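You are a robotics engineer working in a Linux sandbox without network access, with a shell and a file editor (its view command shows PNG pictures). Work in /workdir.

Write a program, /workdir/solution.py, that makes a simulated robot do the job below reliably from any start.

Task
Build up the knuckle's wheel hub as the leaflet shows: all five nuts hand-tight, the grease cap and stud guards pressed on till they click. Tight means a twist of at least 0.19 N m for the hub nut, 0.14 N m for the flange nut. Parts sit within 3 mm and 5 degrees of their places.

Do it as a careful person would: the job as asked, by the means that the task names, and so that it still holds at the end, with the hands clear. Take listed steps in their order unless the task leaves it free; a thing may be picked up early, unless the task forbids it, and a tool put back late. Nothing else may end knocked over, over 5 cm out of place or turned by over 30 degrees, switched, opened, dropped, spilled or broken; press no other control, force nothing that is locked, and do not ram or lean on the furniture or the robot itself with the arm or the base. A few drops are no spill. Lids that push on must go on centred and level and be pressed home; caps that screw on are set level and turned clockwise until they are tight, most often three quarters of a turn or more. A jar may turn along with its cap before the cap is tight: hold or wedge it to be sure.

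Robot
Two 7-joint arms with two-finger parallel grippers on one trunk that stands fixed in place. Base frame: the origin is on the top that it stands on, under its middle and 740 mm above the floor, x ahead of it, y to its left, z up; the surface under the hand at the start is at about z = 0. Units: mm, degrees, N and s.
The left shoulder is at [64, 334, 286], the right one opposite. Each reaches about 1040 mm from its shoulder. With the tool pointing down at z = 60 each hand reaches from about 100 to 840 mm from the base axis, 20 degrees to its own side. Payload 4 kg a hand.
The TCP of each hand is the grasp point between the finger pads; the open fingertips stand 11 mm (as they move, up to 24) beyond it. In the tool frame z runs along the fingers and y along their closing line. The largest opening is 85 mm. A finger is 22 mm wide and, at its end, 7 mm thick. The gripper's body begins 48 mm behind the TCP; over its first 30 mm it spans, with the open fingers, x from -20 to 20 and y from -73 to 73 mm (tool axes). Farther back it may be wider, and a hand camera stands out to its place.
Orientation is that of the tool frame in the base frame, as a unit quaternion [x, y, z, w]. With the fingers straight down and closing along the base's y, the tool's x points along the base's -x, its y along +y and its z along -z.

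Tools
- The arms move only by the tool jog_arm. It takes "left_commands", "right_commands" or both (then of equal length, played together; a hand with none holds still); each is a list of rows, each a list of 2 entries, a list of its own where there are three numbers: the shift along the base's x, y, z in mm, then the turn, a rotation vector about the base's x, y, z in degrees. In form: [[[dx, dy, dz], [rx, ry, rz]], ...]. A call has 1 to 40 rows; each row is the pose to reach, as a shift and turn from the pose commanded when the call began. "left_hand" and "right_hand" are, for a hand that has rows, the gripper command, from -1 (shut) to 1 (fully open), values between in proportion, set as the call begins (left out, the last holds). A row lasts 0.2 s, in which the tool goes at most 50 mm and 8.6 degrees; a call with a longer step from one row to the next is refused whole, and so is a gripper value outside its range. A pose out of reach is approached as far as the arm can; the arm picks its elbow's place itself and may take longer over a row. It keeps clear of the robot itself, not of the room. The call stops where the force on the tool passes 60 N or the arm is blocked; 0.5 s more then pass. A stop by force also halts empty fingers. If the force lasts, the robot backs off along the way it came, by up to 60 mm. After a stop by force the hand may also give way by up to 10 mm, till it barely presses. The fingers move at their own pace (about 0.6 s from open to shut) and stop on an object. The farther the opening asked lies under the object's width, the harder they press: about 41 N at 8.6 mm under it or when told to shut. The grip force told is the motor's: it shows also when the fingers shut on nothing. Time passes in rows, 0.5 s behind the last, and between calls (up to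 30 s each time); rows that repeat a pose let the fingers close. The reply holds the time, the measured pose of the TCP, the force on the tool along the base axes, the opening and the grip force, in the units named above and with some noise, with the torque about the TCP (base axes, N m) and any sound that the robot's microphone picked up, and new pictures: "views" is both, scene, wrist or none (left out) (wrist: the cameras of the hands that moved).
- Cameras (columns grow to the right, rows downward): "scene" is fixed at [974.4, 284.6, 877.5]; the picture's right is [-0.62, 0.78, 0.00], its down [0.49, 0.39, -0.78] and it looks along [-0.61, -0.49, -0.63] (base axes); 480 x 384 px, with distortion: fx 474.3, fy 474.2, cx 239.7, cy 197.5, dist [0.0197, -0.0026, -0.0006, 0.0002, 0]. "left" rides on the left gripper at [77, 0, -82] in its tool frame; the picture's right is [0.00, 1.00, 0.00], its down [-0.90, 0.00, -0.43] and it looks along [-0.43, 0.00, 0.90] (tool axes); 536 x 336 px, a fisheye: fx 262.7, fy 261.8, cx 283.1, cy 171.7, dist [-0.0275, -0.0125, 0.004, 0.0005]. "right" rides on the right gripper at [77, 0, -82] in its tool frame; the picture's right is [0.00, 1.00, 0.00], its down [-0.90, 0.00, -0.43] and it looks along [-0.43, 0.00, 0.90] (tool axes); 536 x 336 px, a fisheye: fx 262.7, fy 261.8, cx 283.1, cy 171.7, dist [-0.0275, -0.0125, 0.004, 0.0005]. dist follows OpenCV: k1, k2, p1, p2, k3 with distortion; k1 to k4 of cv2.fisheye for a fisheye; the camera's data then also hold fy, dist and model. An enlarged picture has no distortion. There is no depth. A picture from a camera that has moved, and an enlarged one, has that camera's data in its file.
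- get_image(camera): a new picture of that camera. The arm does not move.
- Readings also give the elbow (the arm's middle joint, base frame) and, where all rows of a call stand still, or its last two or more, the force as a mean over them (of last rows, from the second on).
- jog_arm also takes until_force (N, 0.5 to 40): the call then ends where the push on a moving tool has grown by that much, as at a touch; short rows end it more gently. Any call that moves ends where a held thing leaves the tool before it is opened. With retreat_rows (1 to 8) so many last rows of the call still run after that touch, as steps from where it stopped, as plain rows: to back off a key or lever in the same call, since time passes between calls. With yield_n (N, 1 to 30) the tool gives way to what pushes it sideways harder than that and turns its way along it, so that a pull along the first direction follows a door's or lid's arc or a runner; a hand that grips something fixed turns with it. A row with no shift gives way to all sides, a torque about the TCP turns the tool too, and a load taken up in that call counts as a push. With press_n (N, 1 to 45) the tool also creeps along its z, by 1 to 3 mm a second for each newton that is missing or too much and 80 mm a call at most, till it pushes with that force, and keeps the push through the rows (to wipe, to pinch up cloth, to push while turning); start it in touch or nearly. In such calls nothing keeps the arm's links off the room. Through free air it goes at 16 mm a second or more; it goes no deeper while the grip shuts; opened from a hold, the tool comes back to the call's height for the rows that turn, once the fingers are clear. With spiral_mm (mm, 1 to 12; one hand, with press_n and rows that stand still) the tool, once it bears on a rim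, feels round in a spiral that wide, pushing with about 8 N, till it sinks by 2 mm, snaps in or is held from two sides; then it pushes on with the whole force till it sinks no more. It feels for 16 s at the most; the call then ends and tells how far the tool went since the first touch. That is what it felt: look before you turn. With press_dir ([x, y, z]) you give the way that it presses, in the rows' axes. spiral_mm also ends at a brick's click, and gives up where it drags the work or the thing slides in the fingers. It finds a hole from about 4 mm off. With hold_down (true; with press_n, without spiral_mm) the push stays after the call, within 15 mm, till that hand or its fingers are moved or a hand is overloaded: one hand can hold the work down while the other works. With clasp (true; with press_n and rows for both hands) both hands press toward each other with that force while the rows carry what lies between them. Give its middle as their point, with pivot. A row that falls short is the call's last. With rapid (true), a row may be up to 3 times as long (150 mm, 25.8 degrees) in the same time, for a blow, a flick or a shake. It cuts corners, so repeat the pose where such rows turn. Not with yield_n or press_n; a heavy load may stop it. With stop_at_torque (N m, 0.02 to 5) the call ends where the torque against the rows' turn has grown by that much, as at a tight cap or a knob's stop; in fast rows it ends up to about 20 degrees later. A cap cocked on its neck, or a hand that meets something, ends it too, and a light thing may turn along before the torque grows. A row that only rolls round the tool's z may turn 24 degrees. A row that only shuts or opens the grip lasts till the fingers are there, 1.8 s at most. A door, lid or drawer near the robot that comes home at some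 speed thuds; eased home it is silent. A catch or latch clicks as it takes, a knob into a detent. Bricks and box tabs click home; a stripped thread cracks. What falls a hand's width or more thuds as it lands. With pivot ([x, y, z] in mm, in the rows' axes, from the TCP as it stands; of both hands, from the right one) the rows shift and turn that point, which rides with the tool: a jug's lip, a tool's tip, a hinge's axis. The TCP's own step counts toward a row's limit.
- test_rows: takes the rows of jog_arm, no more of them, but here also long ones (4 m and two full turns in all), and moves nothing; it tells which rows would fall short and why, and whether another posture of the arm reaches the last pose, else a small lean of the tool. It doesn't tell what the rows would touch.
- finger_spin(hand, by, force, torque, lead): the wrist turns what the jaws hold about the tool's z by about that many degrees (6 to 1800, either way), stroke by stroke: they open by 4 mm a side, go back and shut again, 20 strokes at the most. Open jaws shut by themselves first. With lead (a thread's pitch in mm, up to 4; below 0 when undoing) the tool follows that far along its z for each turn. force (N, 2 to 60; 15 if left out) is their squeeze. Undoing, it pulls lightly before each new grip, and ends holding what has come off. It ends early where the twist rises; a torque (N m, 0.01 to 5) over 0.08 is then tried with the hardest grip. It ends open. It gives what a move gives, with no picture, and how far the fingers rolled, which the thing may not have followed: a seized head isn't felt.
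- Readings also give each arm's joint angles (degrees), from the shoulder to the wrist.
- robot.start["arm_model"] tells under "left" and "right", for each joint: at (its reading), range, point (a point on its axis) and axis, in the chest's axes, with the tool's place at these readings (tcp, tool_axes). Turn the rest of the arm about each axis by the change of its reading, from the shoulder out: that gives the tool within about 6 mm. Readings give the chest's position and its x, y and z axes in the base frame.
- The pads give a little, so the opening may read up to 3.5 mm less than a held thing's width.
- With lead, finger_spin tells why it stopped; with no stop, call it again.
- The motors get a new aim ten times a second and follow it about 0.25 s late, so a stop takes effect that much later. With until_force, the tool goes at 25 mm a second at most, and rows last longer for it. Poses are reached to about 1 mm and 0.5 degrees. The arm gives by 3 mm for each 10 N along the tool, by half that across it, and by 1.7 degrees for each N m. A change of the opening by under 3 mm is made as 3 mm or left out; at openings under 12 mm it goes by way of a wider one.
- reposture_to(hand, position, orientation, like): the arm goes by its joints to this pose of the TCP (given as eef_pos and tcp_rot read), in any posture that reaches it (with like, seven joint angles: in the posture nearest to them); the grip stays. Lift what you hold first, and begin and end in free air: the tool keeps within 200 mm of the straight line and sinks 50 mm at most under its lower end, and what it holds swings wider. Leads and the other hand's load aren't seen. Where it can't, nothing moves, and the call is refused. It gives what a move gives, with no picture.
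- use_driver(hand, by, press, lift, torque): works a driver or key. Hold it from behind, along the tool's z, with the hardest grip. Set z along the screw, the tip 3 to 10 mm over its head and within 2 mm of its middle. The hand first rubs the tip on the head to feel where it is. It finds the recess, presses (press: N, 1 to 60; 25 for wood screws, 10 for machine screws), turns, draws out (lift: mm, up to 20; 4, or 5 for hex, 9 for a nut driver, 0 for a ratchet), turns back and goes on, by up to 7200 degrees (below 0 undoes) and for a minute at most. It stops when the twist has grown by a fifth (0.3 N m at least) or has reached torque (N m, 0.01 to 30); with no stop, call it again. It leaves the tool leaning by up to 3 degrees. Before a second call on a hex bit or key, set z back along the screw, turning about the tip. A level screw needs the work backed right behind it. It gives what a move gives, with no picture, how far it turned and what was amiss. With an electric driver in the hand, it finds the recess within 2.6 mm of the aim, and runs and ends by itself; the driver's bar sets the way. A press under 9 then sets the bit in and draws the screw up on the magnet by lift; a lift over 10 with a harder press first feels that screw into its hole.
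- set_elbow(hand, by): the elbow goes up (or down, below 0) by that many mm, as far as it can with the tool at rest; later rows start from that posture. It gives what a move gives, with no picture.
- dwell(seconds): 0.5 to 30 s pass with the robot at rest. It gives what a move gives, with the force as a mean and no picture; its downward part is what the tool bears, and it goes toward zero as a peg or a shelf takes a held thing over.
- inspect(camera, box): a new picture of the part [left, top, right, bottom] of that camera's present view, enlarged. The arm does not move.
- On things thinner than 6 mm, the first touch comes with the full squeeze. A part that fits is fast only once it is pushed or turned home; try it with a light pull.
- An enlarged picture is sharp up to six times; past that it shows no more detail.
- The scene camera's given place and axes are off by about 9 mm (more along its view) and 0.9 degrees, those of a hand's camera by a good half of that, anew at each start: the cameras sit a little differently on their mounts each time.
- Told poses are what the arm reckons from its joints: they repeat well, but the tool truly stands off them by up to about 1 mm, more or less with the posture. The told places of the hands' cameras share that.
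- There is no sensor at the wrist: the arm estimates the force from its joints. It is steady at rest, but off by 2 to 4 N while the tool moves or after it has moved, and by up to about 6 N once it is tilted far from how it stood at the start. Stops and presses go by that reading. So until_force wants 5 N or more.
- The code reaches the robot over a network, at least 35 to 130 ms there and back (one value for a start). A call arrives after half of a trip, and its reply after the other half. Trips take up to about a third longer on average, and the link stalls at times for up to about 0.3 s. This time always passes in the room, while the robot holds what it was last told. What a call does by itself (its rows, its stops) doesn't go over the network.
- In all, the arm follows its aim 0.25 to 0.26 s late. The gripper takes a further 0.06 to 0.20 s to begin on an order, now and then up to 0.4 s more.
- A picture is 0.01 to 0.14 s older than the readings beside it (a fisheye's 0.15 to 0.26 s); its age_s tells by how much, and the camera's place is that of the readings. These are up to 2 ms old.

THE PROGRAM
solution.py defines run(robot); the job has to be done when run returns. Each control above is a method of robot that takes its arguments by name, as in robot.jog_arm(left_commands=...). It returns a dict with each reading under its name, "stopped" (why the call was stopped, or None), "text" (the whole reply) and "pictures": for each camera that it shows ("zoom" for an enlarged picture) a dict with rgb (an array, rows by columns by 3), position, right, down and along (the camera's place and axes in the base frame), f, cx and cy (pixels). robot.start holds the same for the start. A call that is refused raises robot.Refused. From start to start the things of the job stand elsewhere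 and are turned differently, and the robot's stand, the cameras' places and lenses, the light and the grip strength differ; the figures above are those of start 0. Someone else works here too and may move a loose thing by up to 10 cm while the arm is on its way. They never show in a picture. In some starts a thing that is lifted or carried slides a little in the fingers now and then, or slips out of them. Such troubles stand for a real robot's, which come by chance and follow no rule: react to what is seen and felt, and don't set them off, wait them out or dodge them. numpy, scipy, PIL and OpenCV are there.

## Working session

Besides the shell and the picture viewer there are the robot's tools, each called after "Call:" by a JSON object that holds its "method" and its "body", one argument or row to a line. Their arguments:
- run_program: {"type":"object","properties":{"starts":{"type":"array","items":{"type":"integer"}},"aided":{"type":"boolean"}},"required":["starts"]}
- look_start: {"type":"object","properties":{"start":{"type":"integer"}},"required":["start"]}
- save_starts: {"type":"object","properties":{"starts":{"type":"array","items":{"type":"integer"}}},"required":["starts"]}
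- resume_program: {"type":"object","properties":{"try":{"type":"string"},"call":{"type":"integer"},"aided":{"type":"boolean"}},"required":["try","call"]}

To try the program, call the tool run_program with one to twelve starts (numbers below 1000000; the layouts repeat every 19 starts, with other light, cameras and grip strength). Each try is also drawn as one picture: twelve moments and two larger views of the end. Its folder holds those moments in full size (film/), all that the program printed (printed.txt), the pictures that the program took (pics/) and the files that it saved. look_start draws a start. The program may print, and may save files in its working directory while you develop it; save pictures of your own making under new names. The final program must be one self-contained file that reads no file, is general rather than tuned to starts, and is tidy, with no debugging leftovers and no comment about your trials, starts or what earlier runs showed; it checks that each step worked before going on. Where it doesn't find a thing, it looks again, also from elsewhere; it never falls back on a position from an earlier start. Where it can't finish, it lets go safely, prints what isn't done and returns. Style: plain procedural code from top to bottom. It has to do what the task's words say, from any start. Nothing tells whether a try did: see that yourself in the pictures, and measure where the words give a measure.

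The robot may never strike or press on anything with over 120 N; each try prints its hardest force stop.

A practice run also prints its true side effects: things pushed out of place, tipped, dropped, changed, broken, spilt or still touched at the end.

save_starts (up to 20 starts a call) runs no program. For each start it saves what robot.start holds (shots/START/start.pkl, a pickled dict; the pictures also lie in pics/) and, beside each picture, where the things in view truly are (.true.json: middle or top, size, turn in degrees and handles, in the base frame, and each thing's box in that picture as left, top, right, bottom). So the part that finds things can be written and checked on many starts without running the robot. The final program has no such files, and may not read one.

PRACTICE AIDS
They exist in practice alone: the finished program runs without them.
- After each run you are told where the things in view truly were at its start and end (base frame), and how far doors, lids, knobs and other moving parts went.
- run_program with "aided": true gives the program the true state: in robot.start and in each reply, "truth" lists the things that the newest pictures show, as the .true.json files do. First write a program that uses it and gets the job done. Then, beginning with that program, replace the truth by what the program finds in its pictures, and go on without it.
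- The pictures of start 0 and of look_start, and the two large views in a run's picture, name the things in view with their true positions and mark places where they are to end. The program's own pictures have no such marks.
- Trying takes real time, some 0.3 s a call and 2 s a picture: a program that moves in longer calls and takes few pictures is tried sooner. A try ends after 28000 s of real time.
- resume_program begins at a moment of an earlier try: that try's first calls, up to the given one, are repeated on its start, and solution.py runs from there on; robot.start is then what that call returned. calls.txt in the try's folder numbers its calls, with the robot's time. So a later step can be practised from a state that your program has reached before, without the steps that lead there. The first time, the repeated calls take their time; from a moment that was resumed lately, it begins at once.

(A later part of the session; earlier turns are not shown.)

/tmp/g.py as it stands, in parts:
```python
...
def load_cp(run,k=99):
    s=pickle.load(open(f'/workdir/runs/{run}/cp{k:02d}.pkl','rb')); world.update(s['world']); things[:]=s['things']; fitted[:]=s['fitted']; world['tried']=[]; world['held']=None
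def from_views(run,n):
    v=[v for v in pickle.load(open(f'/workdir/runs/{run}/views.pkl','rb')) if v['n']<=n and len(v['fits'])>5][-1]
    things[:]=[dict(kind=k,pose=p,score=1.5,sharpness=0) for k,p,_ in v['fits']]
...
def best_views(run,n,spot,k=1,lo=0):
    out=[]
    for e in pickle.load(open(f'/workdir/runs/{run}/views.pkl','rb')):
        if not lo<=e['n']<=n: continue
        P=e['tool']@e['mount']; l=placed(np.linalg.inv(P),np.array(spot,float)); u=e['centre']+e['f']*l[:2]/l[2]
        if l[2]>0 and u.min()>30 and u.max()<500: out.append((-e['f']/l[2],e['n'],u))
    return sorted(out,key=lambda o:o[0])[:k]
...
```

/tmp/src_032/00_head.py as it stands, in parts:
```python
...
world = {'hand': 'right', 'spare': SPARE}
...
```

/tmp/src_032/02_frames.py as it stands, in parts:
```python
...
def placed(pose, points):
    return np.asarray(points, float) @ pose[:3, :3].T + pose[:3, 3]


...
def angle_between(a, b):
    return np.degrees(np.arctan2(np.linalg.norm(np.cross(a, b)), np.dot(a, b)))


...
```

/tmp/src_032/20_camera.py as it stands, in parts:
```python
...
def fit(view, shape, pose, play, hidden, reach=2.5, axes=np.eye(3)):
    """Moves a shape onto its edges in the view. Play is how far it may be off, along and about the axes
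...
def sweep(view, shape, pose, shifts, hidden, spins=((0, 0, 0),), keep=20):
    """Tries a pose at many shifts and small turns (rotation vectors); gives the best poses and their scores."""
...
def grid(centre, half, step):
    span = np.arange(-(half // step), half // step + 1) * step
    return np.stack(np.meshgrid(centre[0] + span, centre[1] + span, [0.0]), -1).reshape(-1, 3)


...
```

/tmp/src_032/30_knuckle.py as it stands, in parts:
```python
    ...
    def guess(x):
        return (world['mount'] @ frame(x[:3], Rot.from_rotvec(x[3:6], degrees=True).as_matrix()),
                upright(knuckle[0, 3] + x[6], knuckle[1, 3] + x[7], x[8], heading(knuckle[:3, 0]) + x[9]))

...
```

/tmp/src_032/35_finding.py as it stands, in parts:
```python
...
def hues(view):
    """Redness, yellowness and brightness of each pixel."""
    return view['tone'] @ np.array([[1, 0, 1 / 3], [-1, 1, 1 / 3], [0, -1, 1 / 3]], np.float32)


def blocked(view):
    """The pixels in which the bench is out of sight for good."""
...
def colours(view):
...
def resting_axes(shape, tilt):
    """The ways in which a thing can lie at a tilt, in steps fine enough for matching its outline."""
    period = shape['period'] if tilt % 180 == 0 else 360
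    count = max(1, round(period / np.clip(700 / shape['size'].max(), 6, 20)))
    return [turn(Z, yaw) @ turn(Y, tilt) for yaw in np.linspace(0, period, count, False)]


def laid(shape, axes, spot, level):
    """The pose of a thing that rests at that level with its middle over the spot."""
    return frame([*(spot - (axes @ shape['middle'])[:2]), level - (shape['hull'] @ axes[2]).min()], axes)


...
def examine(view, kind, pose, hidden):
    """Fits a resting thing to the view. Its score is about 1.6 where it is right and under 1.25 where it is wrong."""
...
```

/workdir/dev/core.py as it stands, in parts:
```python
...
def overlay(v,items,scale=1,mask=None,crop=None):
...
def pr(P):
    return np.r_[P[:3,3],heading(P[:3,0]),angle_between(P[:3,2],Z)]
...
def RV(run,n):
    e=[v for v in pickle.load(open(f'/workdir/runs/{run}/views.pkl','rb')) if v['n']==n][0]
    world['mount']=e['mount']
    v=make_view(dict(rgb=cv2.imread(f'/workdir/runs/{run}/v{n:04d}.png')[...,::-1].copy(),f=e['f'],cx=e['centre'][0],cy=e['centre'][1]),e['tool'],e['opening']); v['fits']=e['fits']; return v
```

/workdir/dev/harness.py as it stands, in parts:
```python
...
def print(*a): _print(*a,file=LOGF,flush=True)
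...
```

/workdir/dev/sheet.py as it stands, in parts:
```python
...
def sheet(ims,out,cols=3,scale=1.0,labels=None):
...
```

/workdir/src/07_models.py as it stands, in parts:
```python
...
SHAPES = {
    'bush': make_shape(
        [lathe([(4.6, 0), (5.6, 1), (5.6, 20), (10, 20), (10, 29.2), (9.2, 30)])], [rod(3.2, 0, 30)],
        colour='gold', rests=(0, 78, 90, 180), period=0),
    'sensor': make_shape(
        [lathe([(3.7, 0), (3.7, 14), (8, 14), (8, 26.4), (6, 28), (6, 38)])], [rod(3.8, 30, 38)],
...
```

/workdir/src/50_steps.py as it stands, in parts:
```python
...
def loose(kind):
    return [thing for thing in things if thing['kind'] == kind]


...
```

View /tmp/s.png

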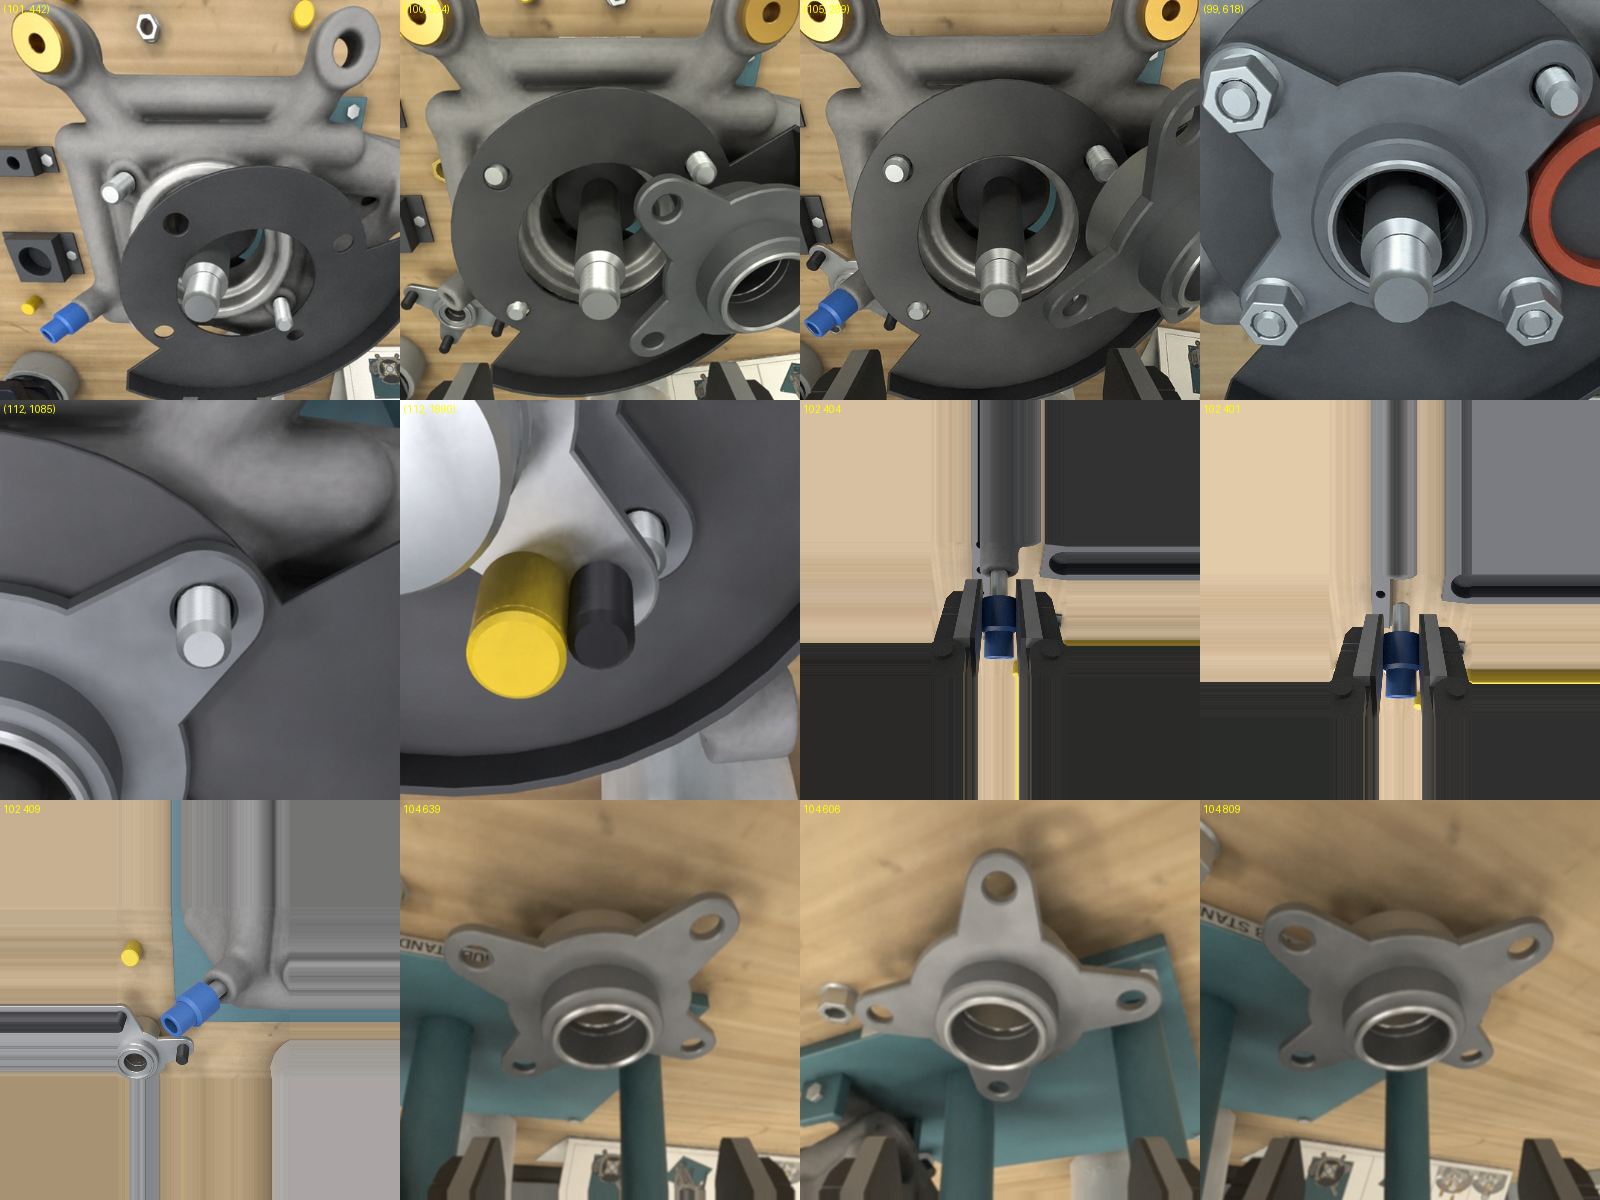

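```bash
cd /workdir; f=runs/032_start102/trace.txt; n=$(grep -n "^395 " $f | cut -d: -f1); tail -n +$((n-14)) $f | head -60 | cut -c1-200
```

```text
385 jog_ar 23  t854 [293.3  78.2 427.4] F [ 1.  -0.1 -0.7] op 24.3 0 q3 -6 
386 repost 0  t859 [ 331.3 -212.6  430.5] F [ 0.9 -1.3  0.2] op 24.3 0 q3 8 
387 jog_ar 4  t860 [ 277.2 -213.   345.1] F [ 0.2 -1.3 -1.6] op 24.3 0 q3 8 
388 look
   TRUTH speed sensor [435.0, 16.0, 8.0] -150.0 90 [-2.0, 18.0]
   ONSEAT sensor None q 0.17
   PICK sensor [444.7  -1.5   8.9] yaw 76.3 axis [-28.6  49.6] tilt 90 slant 45 askew 45
389 jog_ar 3  t862 [ 331.  -212.4  430.4] F [-1.4 -0.2 -2.6] op 24.3 0 q3 7 
390 repost 0  t868 [262.   94.5 430.3] F [-0.4 -1.1 -1.5] op 24.3 0 q3 1 
391 jog_ar 19 {'right_hand': -0.39} t873 [408.8  31.   99.3] F [1.8 1.1 1.5] op 27.2 0 q3 11 
392 look
   TRUTH speed sensor [435.0, 16.0, 8.0] -150.0 90 [-2.0, 18.0]
393 jog_ar 6  t875 [428.8  25.6  45. ] F [1.4 1.2 0.8] op 27.2 0 q3 15 
394 jog_ar 2  t876 [429.7  26.6  44.3] F [1.6 2.2 1.4] op 27.2 0 q3 15 
395 jog_ar 3 {'until_force': 14} t877 [430.2  26.1  24.9] F [2.3 2.3 1. ] op 27.2 0 q3 15 
396 jog_ar 1 {'right_hand': -1.0} t878 [430.1  26.1  24.9] F [2.3 2.4 1.1] op 15.7 42 q3 15 
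397 jog_ar 3  t880 [429.3  25.7  55.5] F [0.7 0.8 0.6] op 15.7 42 q3 14 
398 look
   TRUTH speed sensor [435.0, 16.0, 39.0] -151.0 90 [29.0, 48.0]
   INHAND sensor shift [-1.1 -0.1 -0.7] turn [ 0.  -0.4 -0.5] rel [129.8 299.   39. ] yaw -72.9 axis [-28.1  49.9] q 0.77
399 jog_ar 8  t882 [353.7 -82.3 165. ] F [ 0.2  1.1 -1.7] op 15.7 42 q3 9 
400 jog_ar 10  t884 [ 267.4 -208.4  280.9] F [ 2.1 -0.5 -1.3] op 15.7 42 q3 16 
401 look
   TRUTH speed sensor [270.0, -200.0, 262.0] -165.0 31 [242.0, 282.0]
   INHAND sensor shift [ 0.1  0.  -0. ] turn [-0.   0.3  0. ] rel [-42.8  91.2 246.3] yaw 87.9 axis [-7.2 28.4] q 0.77
402 jog_ar 2  t886 [ 267.3 -207.1  281.2] F [ 2.1 -0.6 -1.6] op 15.7 42 q3 16 
403 jog_ar 7 {'until_force': 10} t888 [ 270.3 -216.2  266.4] F [ 0.9 -3.4  0.1] op 15.7 42 q3 18 stopped in row 7 (right hand): the force on the tool changed by as much as was asked; the commanded pos
404 look
   TRUTH speed sensor [273.0, -207.0, 248.0] -165.0 30 [227.0, 268.0]
   INHAND sensor shift [-0.  0.  0.] turn [-0. -0.  0.] rel [-39.6  83.5 231.8] yaw 87.6 axis [-7.7 28.2] q 0.76
405 jog_ar 1 {'right_hand': -0.44} t889 [ 269.5 -215.5  266.4] F [ 0.3 -1.2 -1. ] op 24.3 0 q3 18 
406 jog_ar 8  t891 [ 292.8 -238.7  430.1] F [ 0.8 -1.8 -1.9] op 24.3 0 q3 15 
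407 repost 0  t896 [ 331.3 -212.4  430.2] F [ 1.3 -0.8 -0.6] op 24.3 0 q3 9 
408 jog_ar 4  t898 [ 277.1 -212.9  345.6] F [1.3 0.7 0.1] op 24.3 0 q3 8 
409 look
   TRUTH speed sensor [273.0, -208.0, 242.0] -169.0 41 [222.0, 262.0]
   ONSEAT sensor None q 0.49
410 jog_ar 3  t899 [ 332.1 -212.8  430.6] F [-1.6 -0.5 -1.9] op 24.3 0 q3 8 
411 repost 0  t902 [313.9 -10.4 429.8] F [ 1.1 -0.3  0.3] op 24.3 0 q3 -4 
412 jog_ar 4  t904 [299.8 -90.8 360.2] F [-0.3  0.1  0.6] op 24.3 0 q3 -1 
413 look
   TRUTH speed sensor [273.0, -208.0, 242.0] -169.0 41 [222.0, 262.0]
414 jog_ar 3  t907 [314.4 -10.7 430.6] F [-0.7 -1.7  0.7] op 24.3 0 q3 -2 
415 jog_ar 5  t908 [179.6 -90.6 429.7] F [-0.4 -1.2 -0.2] op 24.3 0 q3 -7 
416 jog_ar 2  t909 [180.2 -89.6 399.8] F [ 0.7 -0.6  0.3] op 24.3 0 q3 -8 
417 look
   TRUTH speed sensor [273.0, -208.0, 242.0] -169.0 41 [222.0, 262.0]
418 jog_ar 1  t911 [180.2 -89.8 430.7] F [ 0.3 -0.5 -2.2] op 24.3 0 q3 -7 
419 repost 0  t914 [430.2 -59.9 430.3] F [0.  0.7 0. ] op 24.3 0 q3 0 
420 jog_ar 2  t915 [430.3 -60.  400.5] F [ 0.7 -1.1  0.8] op 24.3 0 q3 0 
421 look
   TRUTH speed sensor [273.0, -208.0, 242.0] -169.0 41 [222.0, 262.0]
422 jog_ar 1  t918 [429.1 -59.8 429.5] F [-0.1  0.8  0.2] op 24.3 0 q3 0 
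423 jog_ar 5  t919 [ 365.  -150.4  429.5] F [ 1.2  0.5 -1.9] op 24.3 0 q3 -4 
424 jog_ar 5  t921 [ 287.  -225.3  430.7] F [ 0.3 -0.5 -0.6] op 24.3 0 q3 -1 
425 jog_ar 4  t922 [ 190.6 -270.5  399.4] F [ 0.4  1.5 -0.8] op 24.3 0 q3 0 
426 look
   TRUTH speed sensor [273.0, -208.0, 242.0] -169.0 41 [222.0, 262.0]
427 jog_ar 3  t925 [ 286.9 -224.7  429.9] F [ 0.4 -1.  -0.9] op 24.3 0 q3 -1 
428 jog_ar 7  t927 [ 397.8 -242.   430.3] F [ 0.6 -0.2  1. ] op 24.3 0 q3 3 
```

```bash
cd /workdir; export OMP_NUM_THREADS=1 OPENBLAS_NUM_THREADS=1; cat > /tmp/a.py <<'E'
exec(open('/tmp/g.py').read())
run='032_start104'; load_cp(run,4); ims=[]
for n in (606,639,809):
    from_views(run,n-1); t=loose('bearing')[0]; v=RV(run,n); h=blocked(v)
    r=examine(v,'bearing',t['pose'],h); print(n,{k:(np.round(x,2) if k!='pose' else pr(x)) for k,x in r.items() if k!='kind'},t['pose'][:3,3])
    ims+=[overlay(v,[('bearing',r['pose'])],1,h),np.dstack([colours(v)['grey']*255]*3).astype(np.uint8)]
    print(np.median(hues(v)[300:330,20:60].reshape(-1,3),0)-world['wood'])
sheet(ims,'/tmp/s.png',4,.7,range(6))
E
python3 /tmp/a.py
```

```text
606 {'pose': array([ 406.82, -370.92,    0.49,   32.68,    0.07]), 'score': np.float64(0.77), 'outline': np.float64(0.53), 'shown': np.float64(0.98), 'sharpness': np.float64(0.0)} [ 405.54 -372.33    0.73]
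[0.02 0.04 0.07]
639 {'pose': array([ 404.06, -372.5 ,   -0.8 ,   31.93,    0.04]), 'score': np.float64(0.68), 'outline': np.float64(0.41), 'shown': np.float64(0.93), 'sharpness': np.float64(0.0)} [ 406.24 -372.58    0.56]
[-0.49 -0.31 -0.57]
809 {'pose': array([ 407.32, -370.56,    1.23,   31.61,    0.03]), 'score': np.float64(0.71), 'outline': np.float64(0.42), 'shown': np.float64(0.92), 'sharpness': np.float64(0.0)} [ 407.25 -371.94    0.65]
[-0.43 -0.31 -1.  ]
```

View /tmp/s.png

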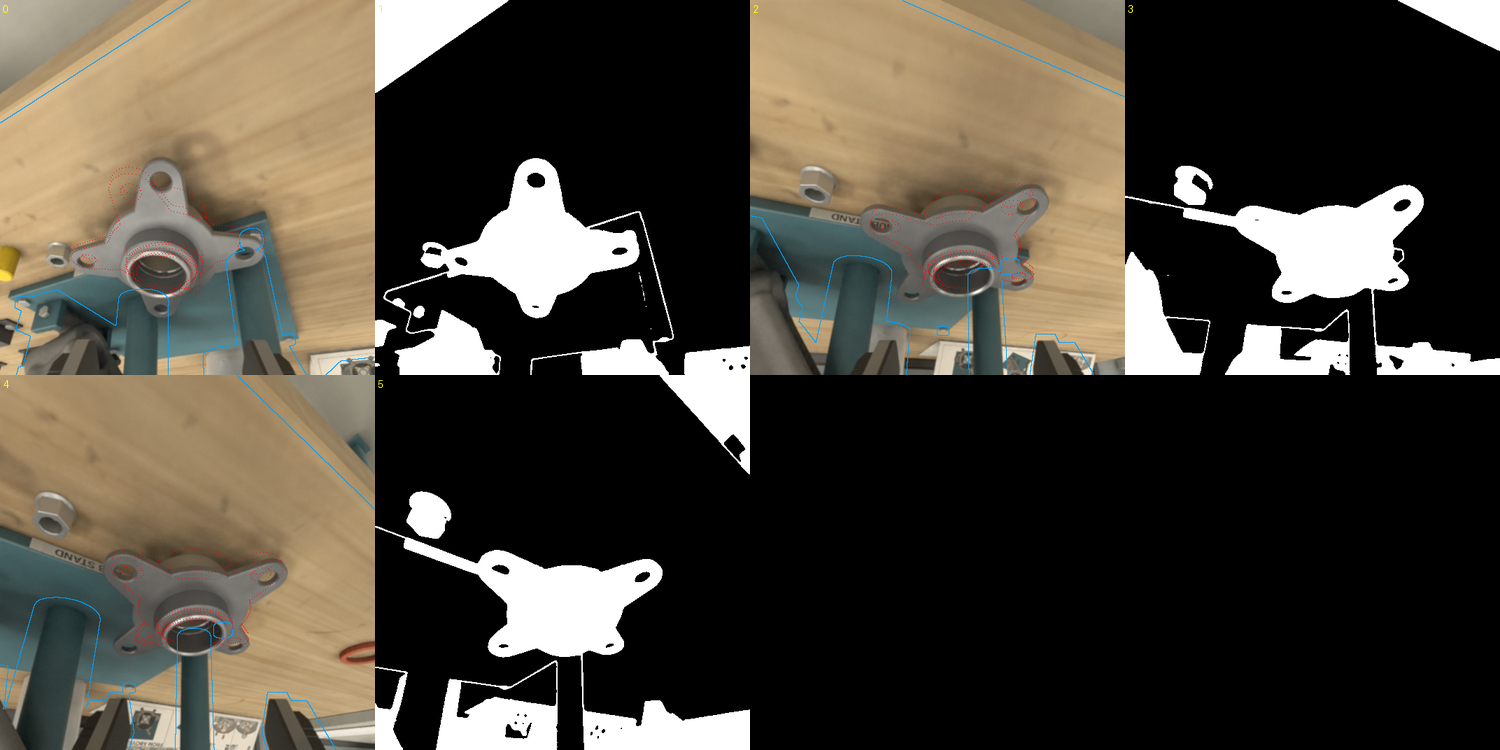

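```bash
cd /workdir; export OMP_NUM_THREADS=1 OPENBLAS_NUM_THREADS=1; cat >> /tmp/g.py <<'E'
TOPS=[(101,'shield',3,442,565,(279,-334,246)),(100,'bearing',4,354,476,(310,-372,255)),(105,'bearing',4,289,411,(328,-372,255)),(99,'seal',9,618,746,(314,-368,235)),(112,'flange nut',8,1085,1198,(350,-230,244)),(112,'guard',17,1890,2100,(280,-270,278)),(102,'sensor',2,409,525,(273,-208,242))]
E
cat > /tmp/a.py <<'E'
exec(open('/tmp/g.py').read())
ims=[];lab=[]
for s,k,cp,lo,n,spot in TOPS:
    run=f'032_start{s}'; b=best_views(run,n,spot,6,lo); print(s,k,[(m,round(-sc,1)) for sc,m,u in b])
    for sc,m,u in (b+b[:1]*6)[:6]:
        ims.append(cv2.resize(RV(run,m)['rgb'],(230,230),interpolation=cv2.INTER_AREA)); lab.append(f'{s} {m}')
sheet(ims,'/tmp/s.png',6,1,lab)
E
python3 /tmp/a.py
```

```text
101 shield [(497, np.float64(2.4)), (442, np.float64(2.2))]
100 bearing [(354, np.float64(2.9))]
105 bearing [(289, np.float64(3.1))]
99 seal []
112 flange nut []
112 guard [(2017, np.float64(7.4)), (1890, np.float64(7.4)), (1943, np.float64(3.1)), (2072, np.float64(3.1)), (1894, np.float64(2.2)), (2023, np.float64(2.2))]
102 sensor [(409, np.float64(6.9)), (485, np.float64(2.8)), (426, np.float64(2.1))]
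```

View /tmp/s.png

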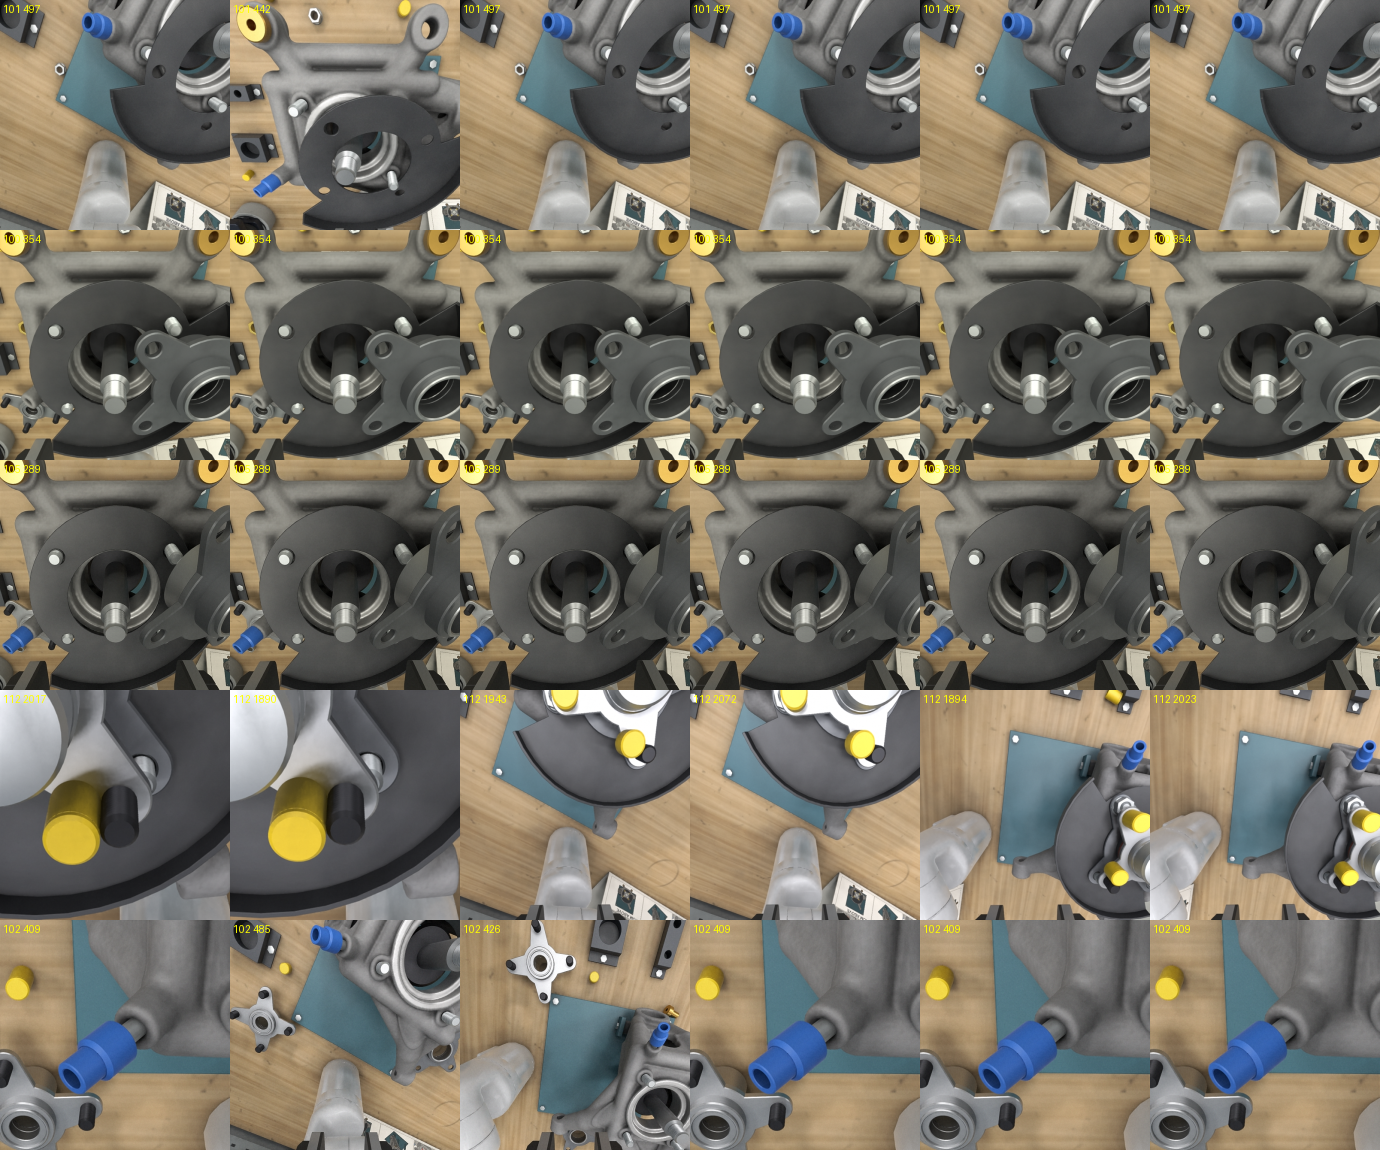

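```bash
cd /workdir; export OMP_NUM_THREADS=1 OPENBLAS_NUM_THREADS=1; cat > /tmp/rum.py <<'E'
def disc(half, step):
    points = grid([0, 0], half, step)
    return points[np.linalg.norm(points, axis=1) <= half]


def reduced(view, factor):
    """A smaller copy of a view, for coarse searches."""
    tone, fingers = (cv2.resize(view[name].astype(np.float32), None, fx=1 / factor, fy=1 / factor, interpolation=cv2.INTER_AREA)
                     for name in ('tone', 'fingers'))
    return dict(pose=view['pose'], f=view['f'] / factor, centre=(view['centre'] + 0.5) / factor - 0.5, tone=tone, fingers=fingers > 0)


def rummage(view, kind, centre, half):
    """The likeliest poses of a part near a point of what it rests on, by its edges alone, however it lies or leans."""
    shape = SHAPES[kind]
    pixel, step = min(2.5, shape['size'].max() / 25), np.clip(700 / shape['size'].max(), 6, 20)
    small = reduced(view, max(1, pixel * view['f'] / np.linalg.norm(centre - view['pose'][:3, 3])))
    guesses = []
    for axes in [axes for tilt in shape['rests'] for axes in resting_axes(shape, tilt)]:
        guesses += zip(*sweep(small, shape, laid(shape, axes, centre[:2], centre[2]), disc(half, 1.4 * pixel), small['fingers'], disc(27, step), 4))
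    guesses.sort(key=lambda guess: -guess[1])
    spins = list(product((-0.4 * step, 0, 0.4 * step), repeat=3))
    fits = []
    for pose, score in guesses[:30]:
        pose = sweep(view, shape, pose, disc(2 * pixel, pixel / 3), view['fingers'], spins, 1)[0][0]
        for reach in (2*pixel, pixel):
            pose, agreement = fit(view, shape, pose, [2, 2, 6, 5, 5, 5], view['fingers'], reach)
        fits.append((pose, agreement, score))
    return fits
E
cat > /tmp/a.py <<'E'
exec(open('/tmp/g.py').read()); exec(open('/tmp/rum.py').read())
ims=[];lab=[]
for s,k,n,lv in [(101,'shield',442,235),(101,'shield',497,235),(100,'bearing',354,235),(105,'bearing',289,235),(112,'guard',1943,260),(112,'guard',1894,260),(99,'seal',618,235),(112,'flange nut',1894,235)]:
    run=f'032_start{s}'; load_cp(run,0); v=RV(run,n); t0=time.time()
    F=rummage(v,k,placed(world['knuckle'],lv*Z),100)
    order=sorted(range(len(F)),key=lambda i:-F[i][1])
    print(s,k,'%.0fs'%(time.time()-t0)); 
    for i in order[:5]: print('   ',i,placed(F[i][0],SHAPES[k]['middle']).round(),'tilt %.0f q %.2f s %.2f'%(angle_between(F[i][0][:3,2],Z),F[i][1],F[i][2]))
    ims.append(overlay(v,[(k,F[order[0]][0])])); lab.append(f'{s} {n}')
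sheet(ims,'/tmp/s.png',4,.75,lab)
E
python3 /tmp/a.py
```

```text
101 shield 42s
    0 [ 279. -334.  247.] tilt 17 q 0.79 s 0.66
    2 [ 279. -334.  247.] tilt 17 q 0.78 s 0.65
    3 [ 279. -334.  247.] tilt 17 q 0.78 s 0.65
    9 [ 279. -334.  247.] tilt 17 q 0.78 s 0.61
    13 [ 281. -337.  247.] tilt 17 q 0.64 s 0.59
101 shield 41s
    13 [ 278. -334.  249.] tilt 17 q 0.74 s 0.56
    2 [ 278. -334.  249.] tilt 17 q 0.74 s 0.59
    1 [ 278. -334.  249.] tilt 17 q 0.74 s 0.61
    6 [ 278. -334.  248.] tilt 17 q 0.73 s 0.57
    0 [ 277. -334.  247.] tilt 17 q 0.71 s 0.62
100 bearing 35s
    0 [ 311. -367.  255.] tilt 11 q 0.61 s 0.55
    11 [ 311. -367.  255.] tilt 11 q 0.61 s 0.51
    10 [ 311. -367.  255.] tilt 11 q 0.61 s 0.51
    19 [ 311. -367.  255.] tilt 11 q 0.61 s 0.51
    6 [ 311. -367.  255.] tilt 11 q 0.61 s 0.52
105 bearing 28s
    15 [ 345. -300.  263.] tilt 7 q 0.28 s 0.52
    22 [ 341. -298.  260.] tilt 13 q 0.27 s 0.52
    23 [ 344. -300.  262.] tilt 7 q 0.26 s 0.51
    5 [ 344. -299.  261.] tilt 10 q 0.26 s 0.54
    21 [ 337. -306.  259.] tilt 13 q 0.26 s 0.52
112 guard 5s
    1 [ 280. -270.  279.] tilt 0 q 0.91 s 0.82
    3 [ 280. -270.  279.] tilt 0 q 0.91 s 0.71
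    0 [ 280. -270.  279.] tilt 0 q 0.91 s 0.82
    2 [ 280. -270.  279.] tilt 0 q 0.90 s 0.76
    20 [ 291. -228.  268.] tilt 87 q 0.83 s 0.53
112 guard 4s
    3 [ 281. -216.  277.] tilt 0 q 0.84 s 0.82
    0 [ 279. -271.  279.] tilt 1 q 0.83 s 0.87
    2 [ 279. -271.  279.] tilt 1 q 0.83 s 0.82
    1 [ 281. -216.  277.] tilt 0 q 0.83 s 0.83
    6 [ 281. -216.  277.] tilt 180 q 0.69 s 0.79
99 seal 4s
    4 [ 307. -300.  239.] tilt 48 q 0.44 s 0.79
    0 [ 307. -300.  239.] tilt 48 q 0.44 s 0.81
    11 [ 306. -300.  240.] tilt 20 q 0.43 s 0.79
    2 [ 307. -300.  239.] tilt 48 q 0.43 s 0.80
    14 [ 307. -300.  239.] tilt 48 q 0.43 s 0.79
112 flange nut 10s
    9 [ 330. -345.  245.] tilt 54 q 0.73 s 0.62
    17 [ 279. -207.  241.] tilt 7 q 0.64 s 0.61
    13 [ 294. -233.  246.] tilt 73 q 0.56 s 0.61
    20 [ 294. -234.  245.] tilt 74 q 0.56 s 0.60
    22 [ 304. -289.  240.] tilt 157 q 0.51 s 0.59
```

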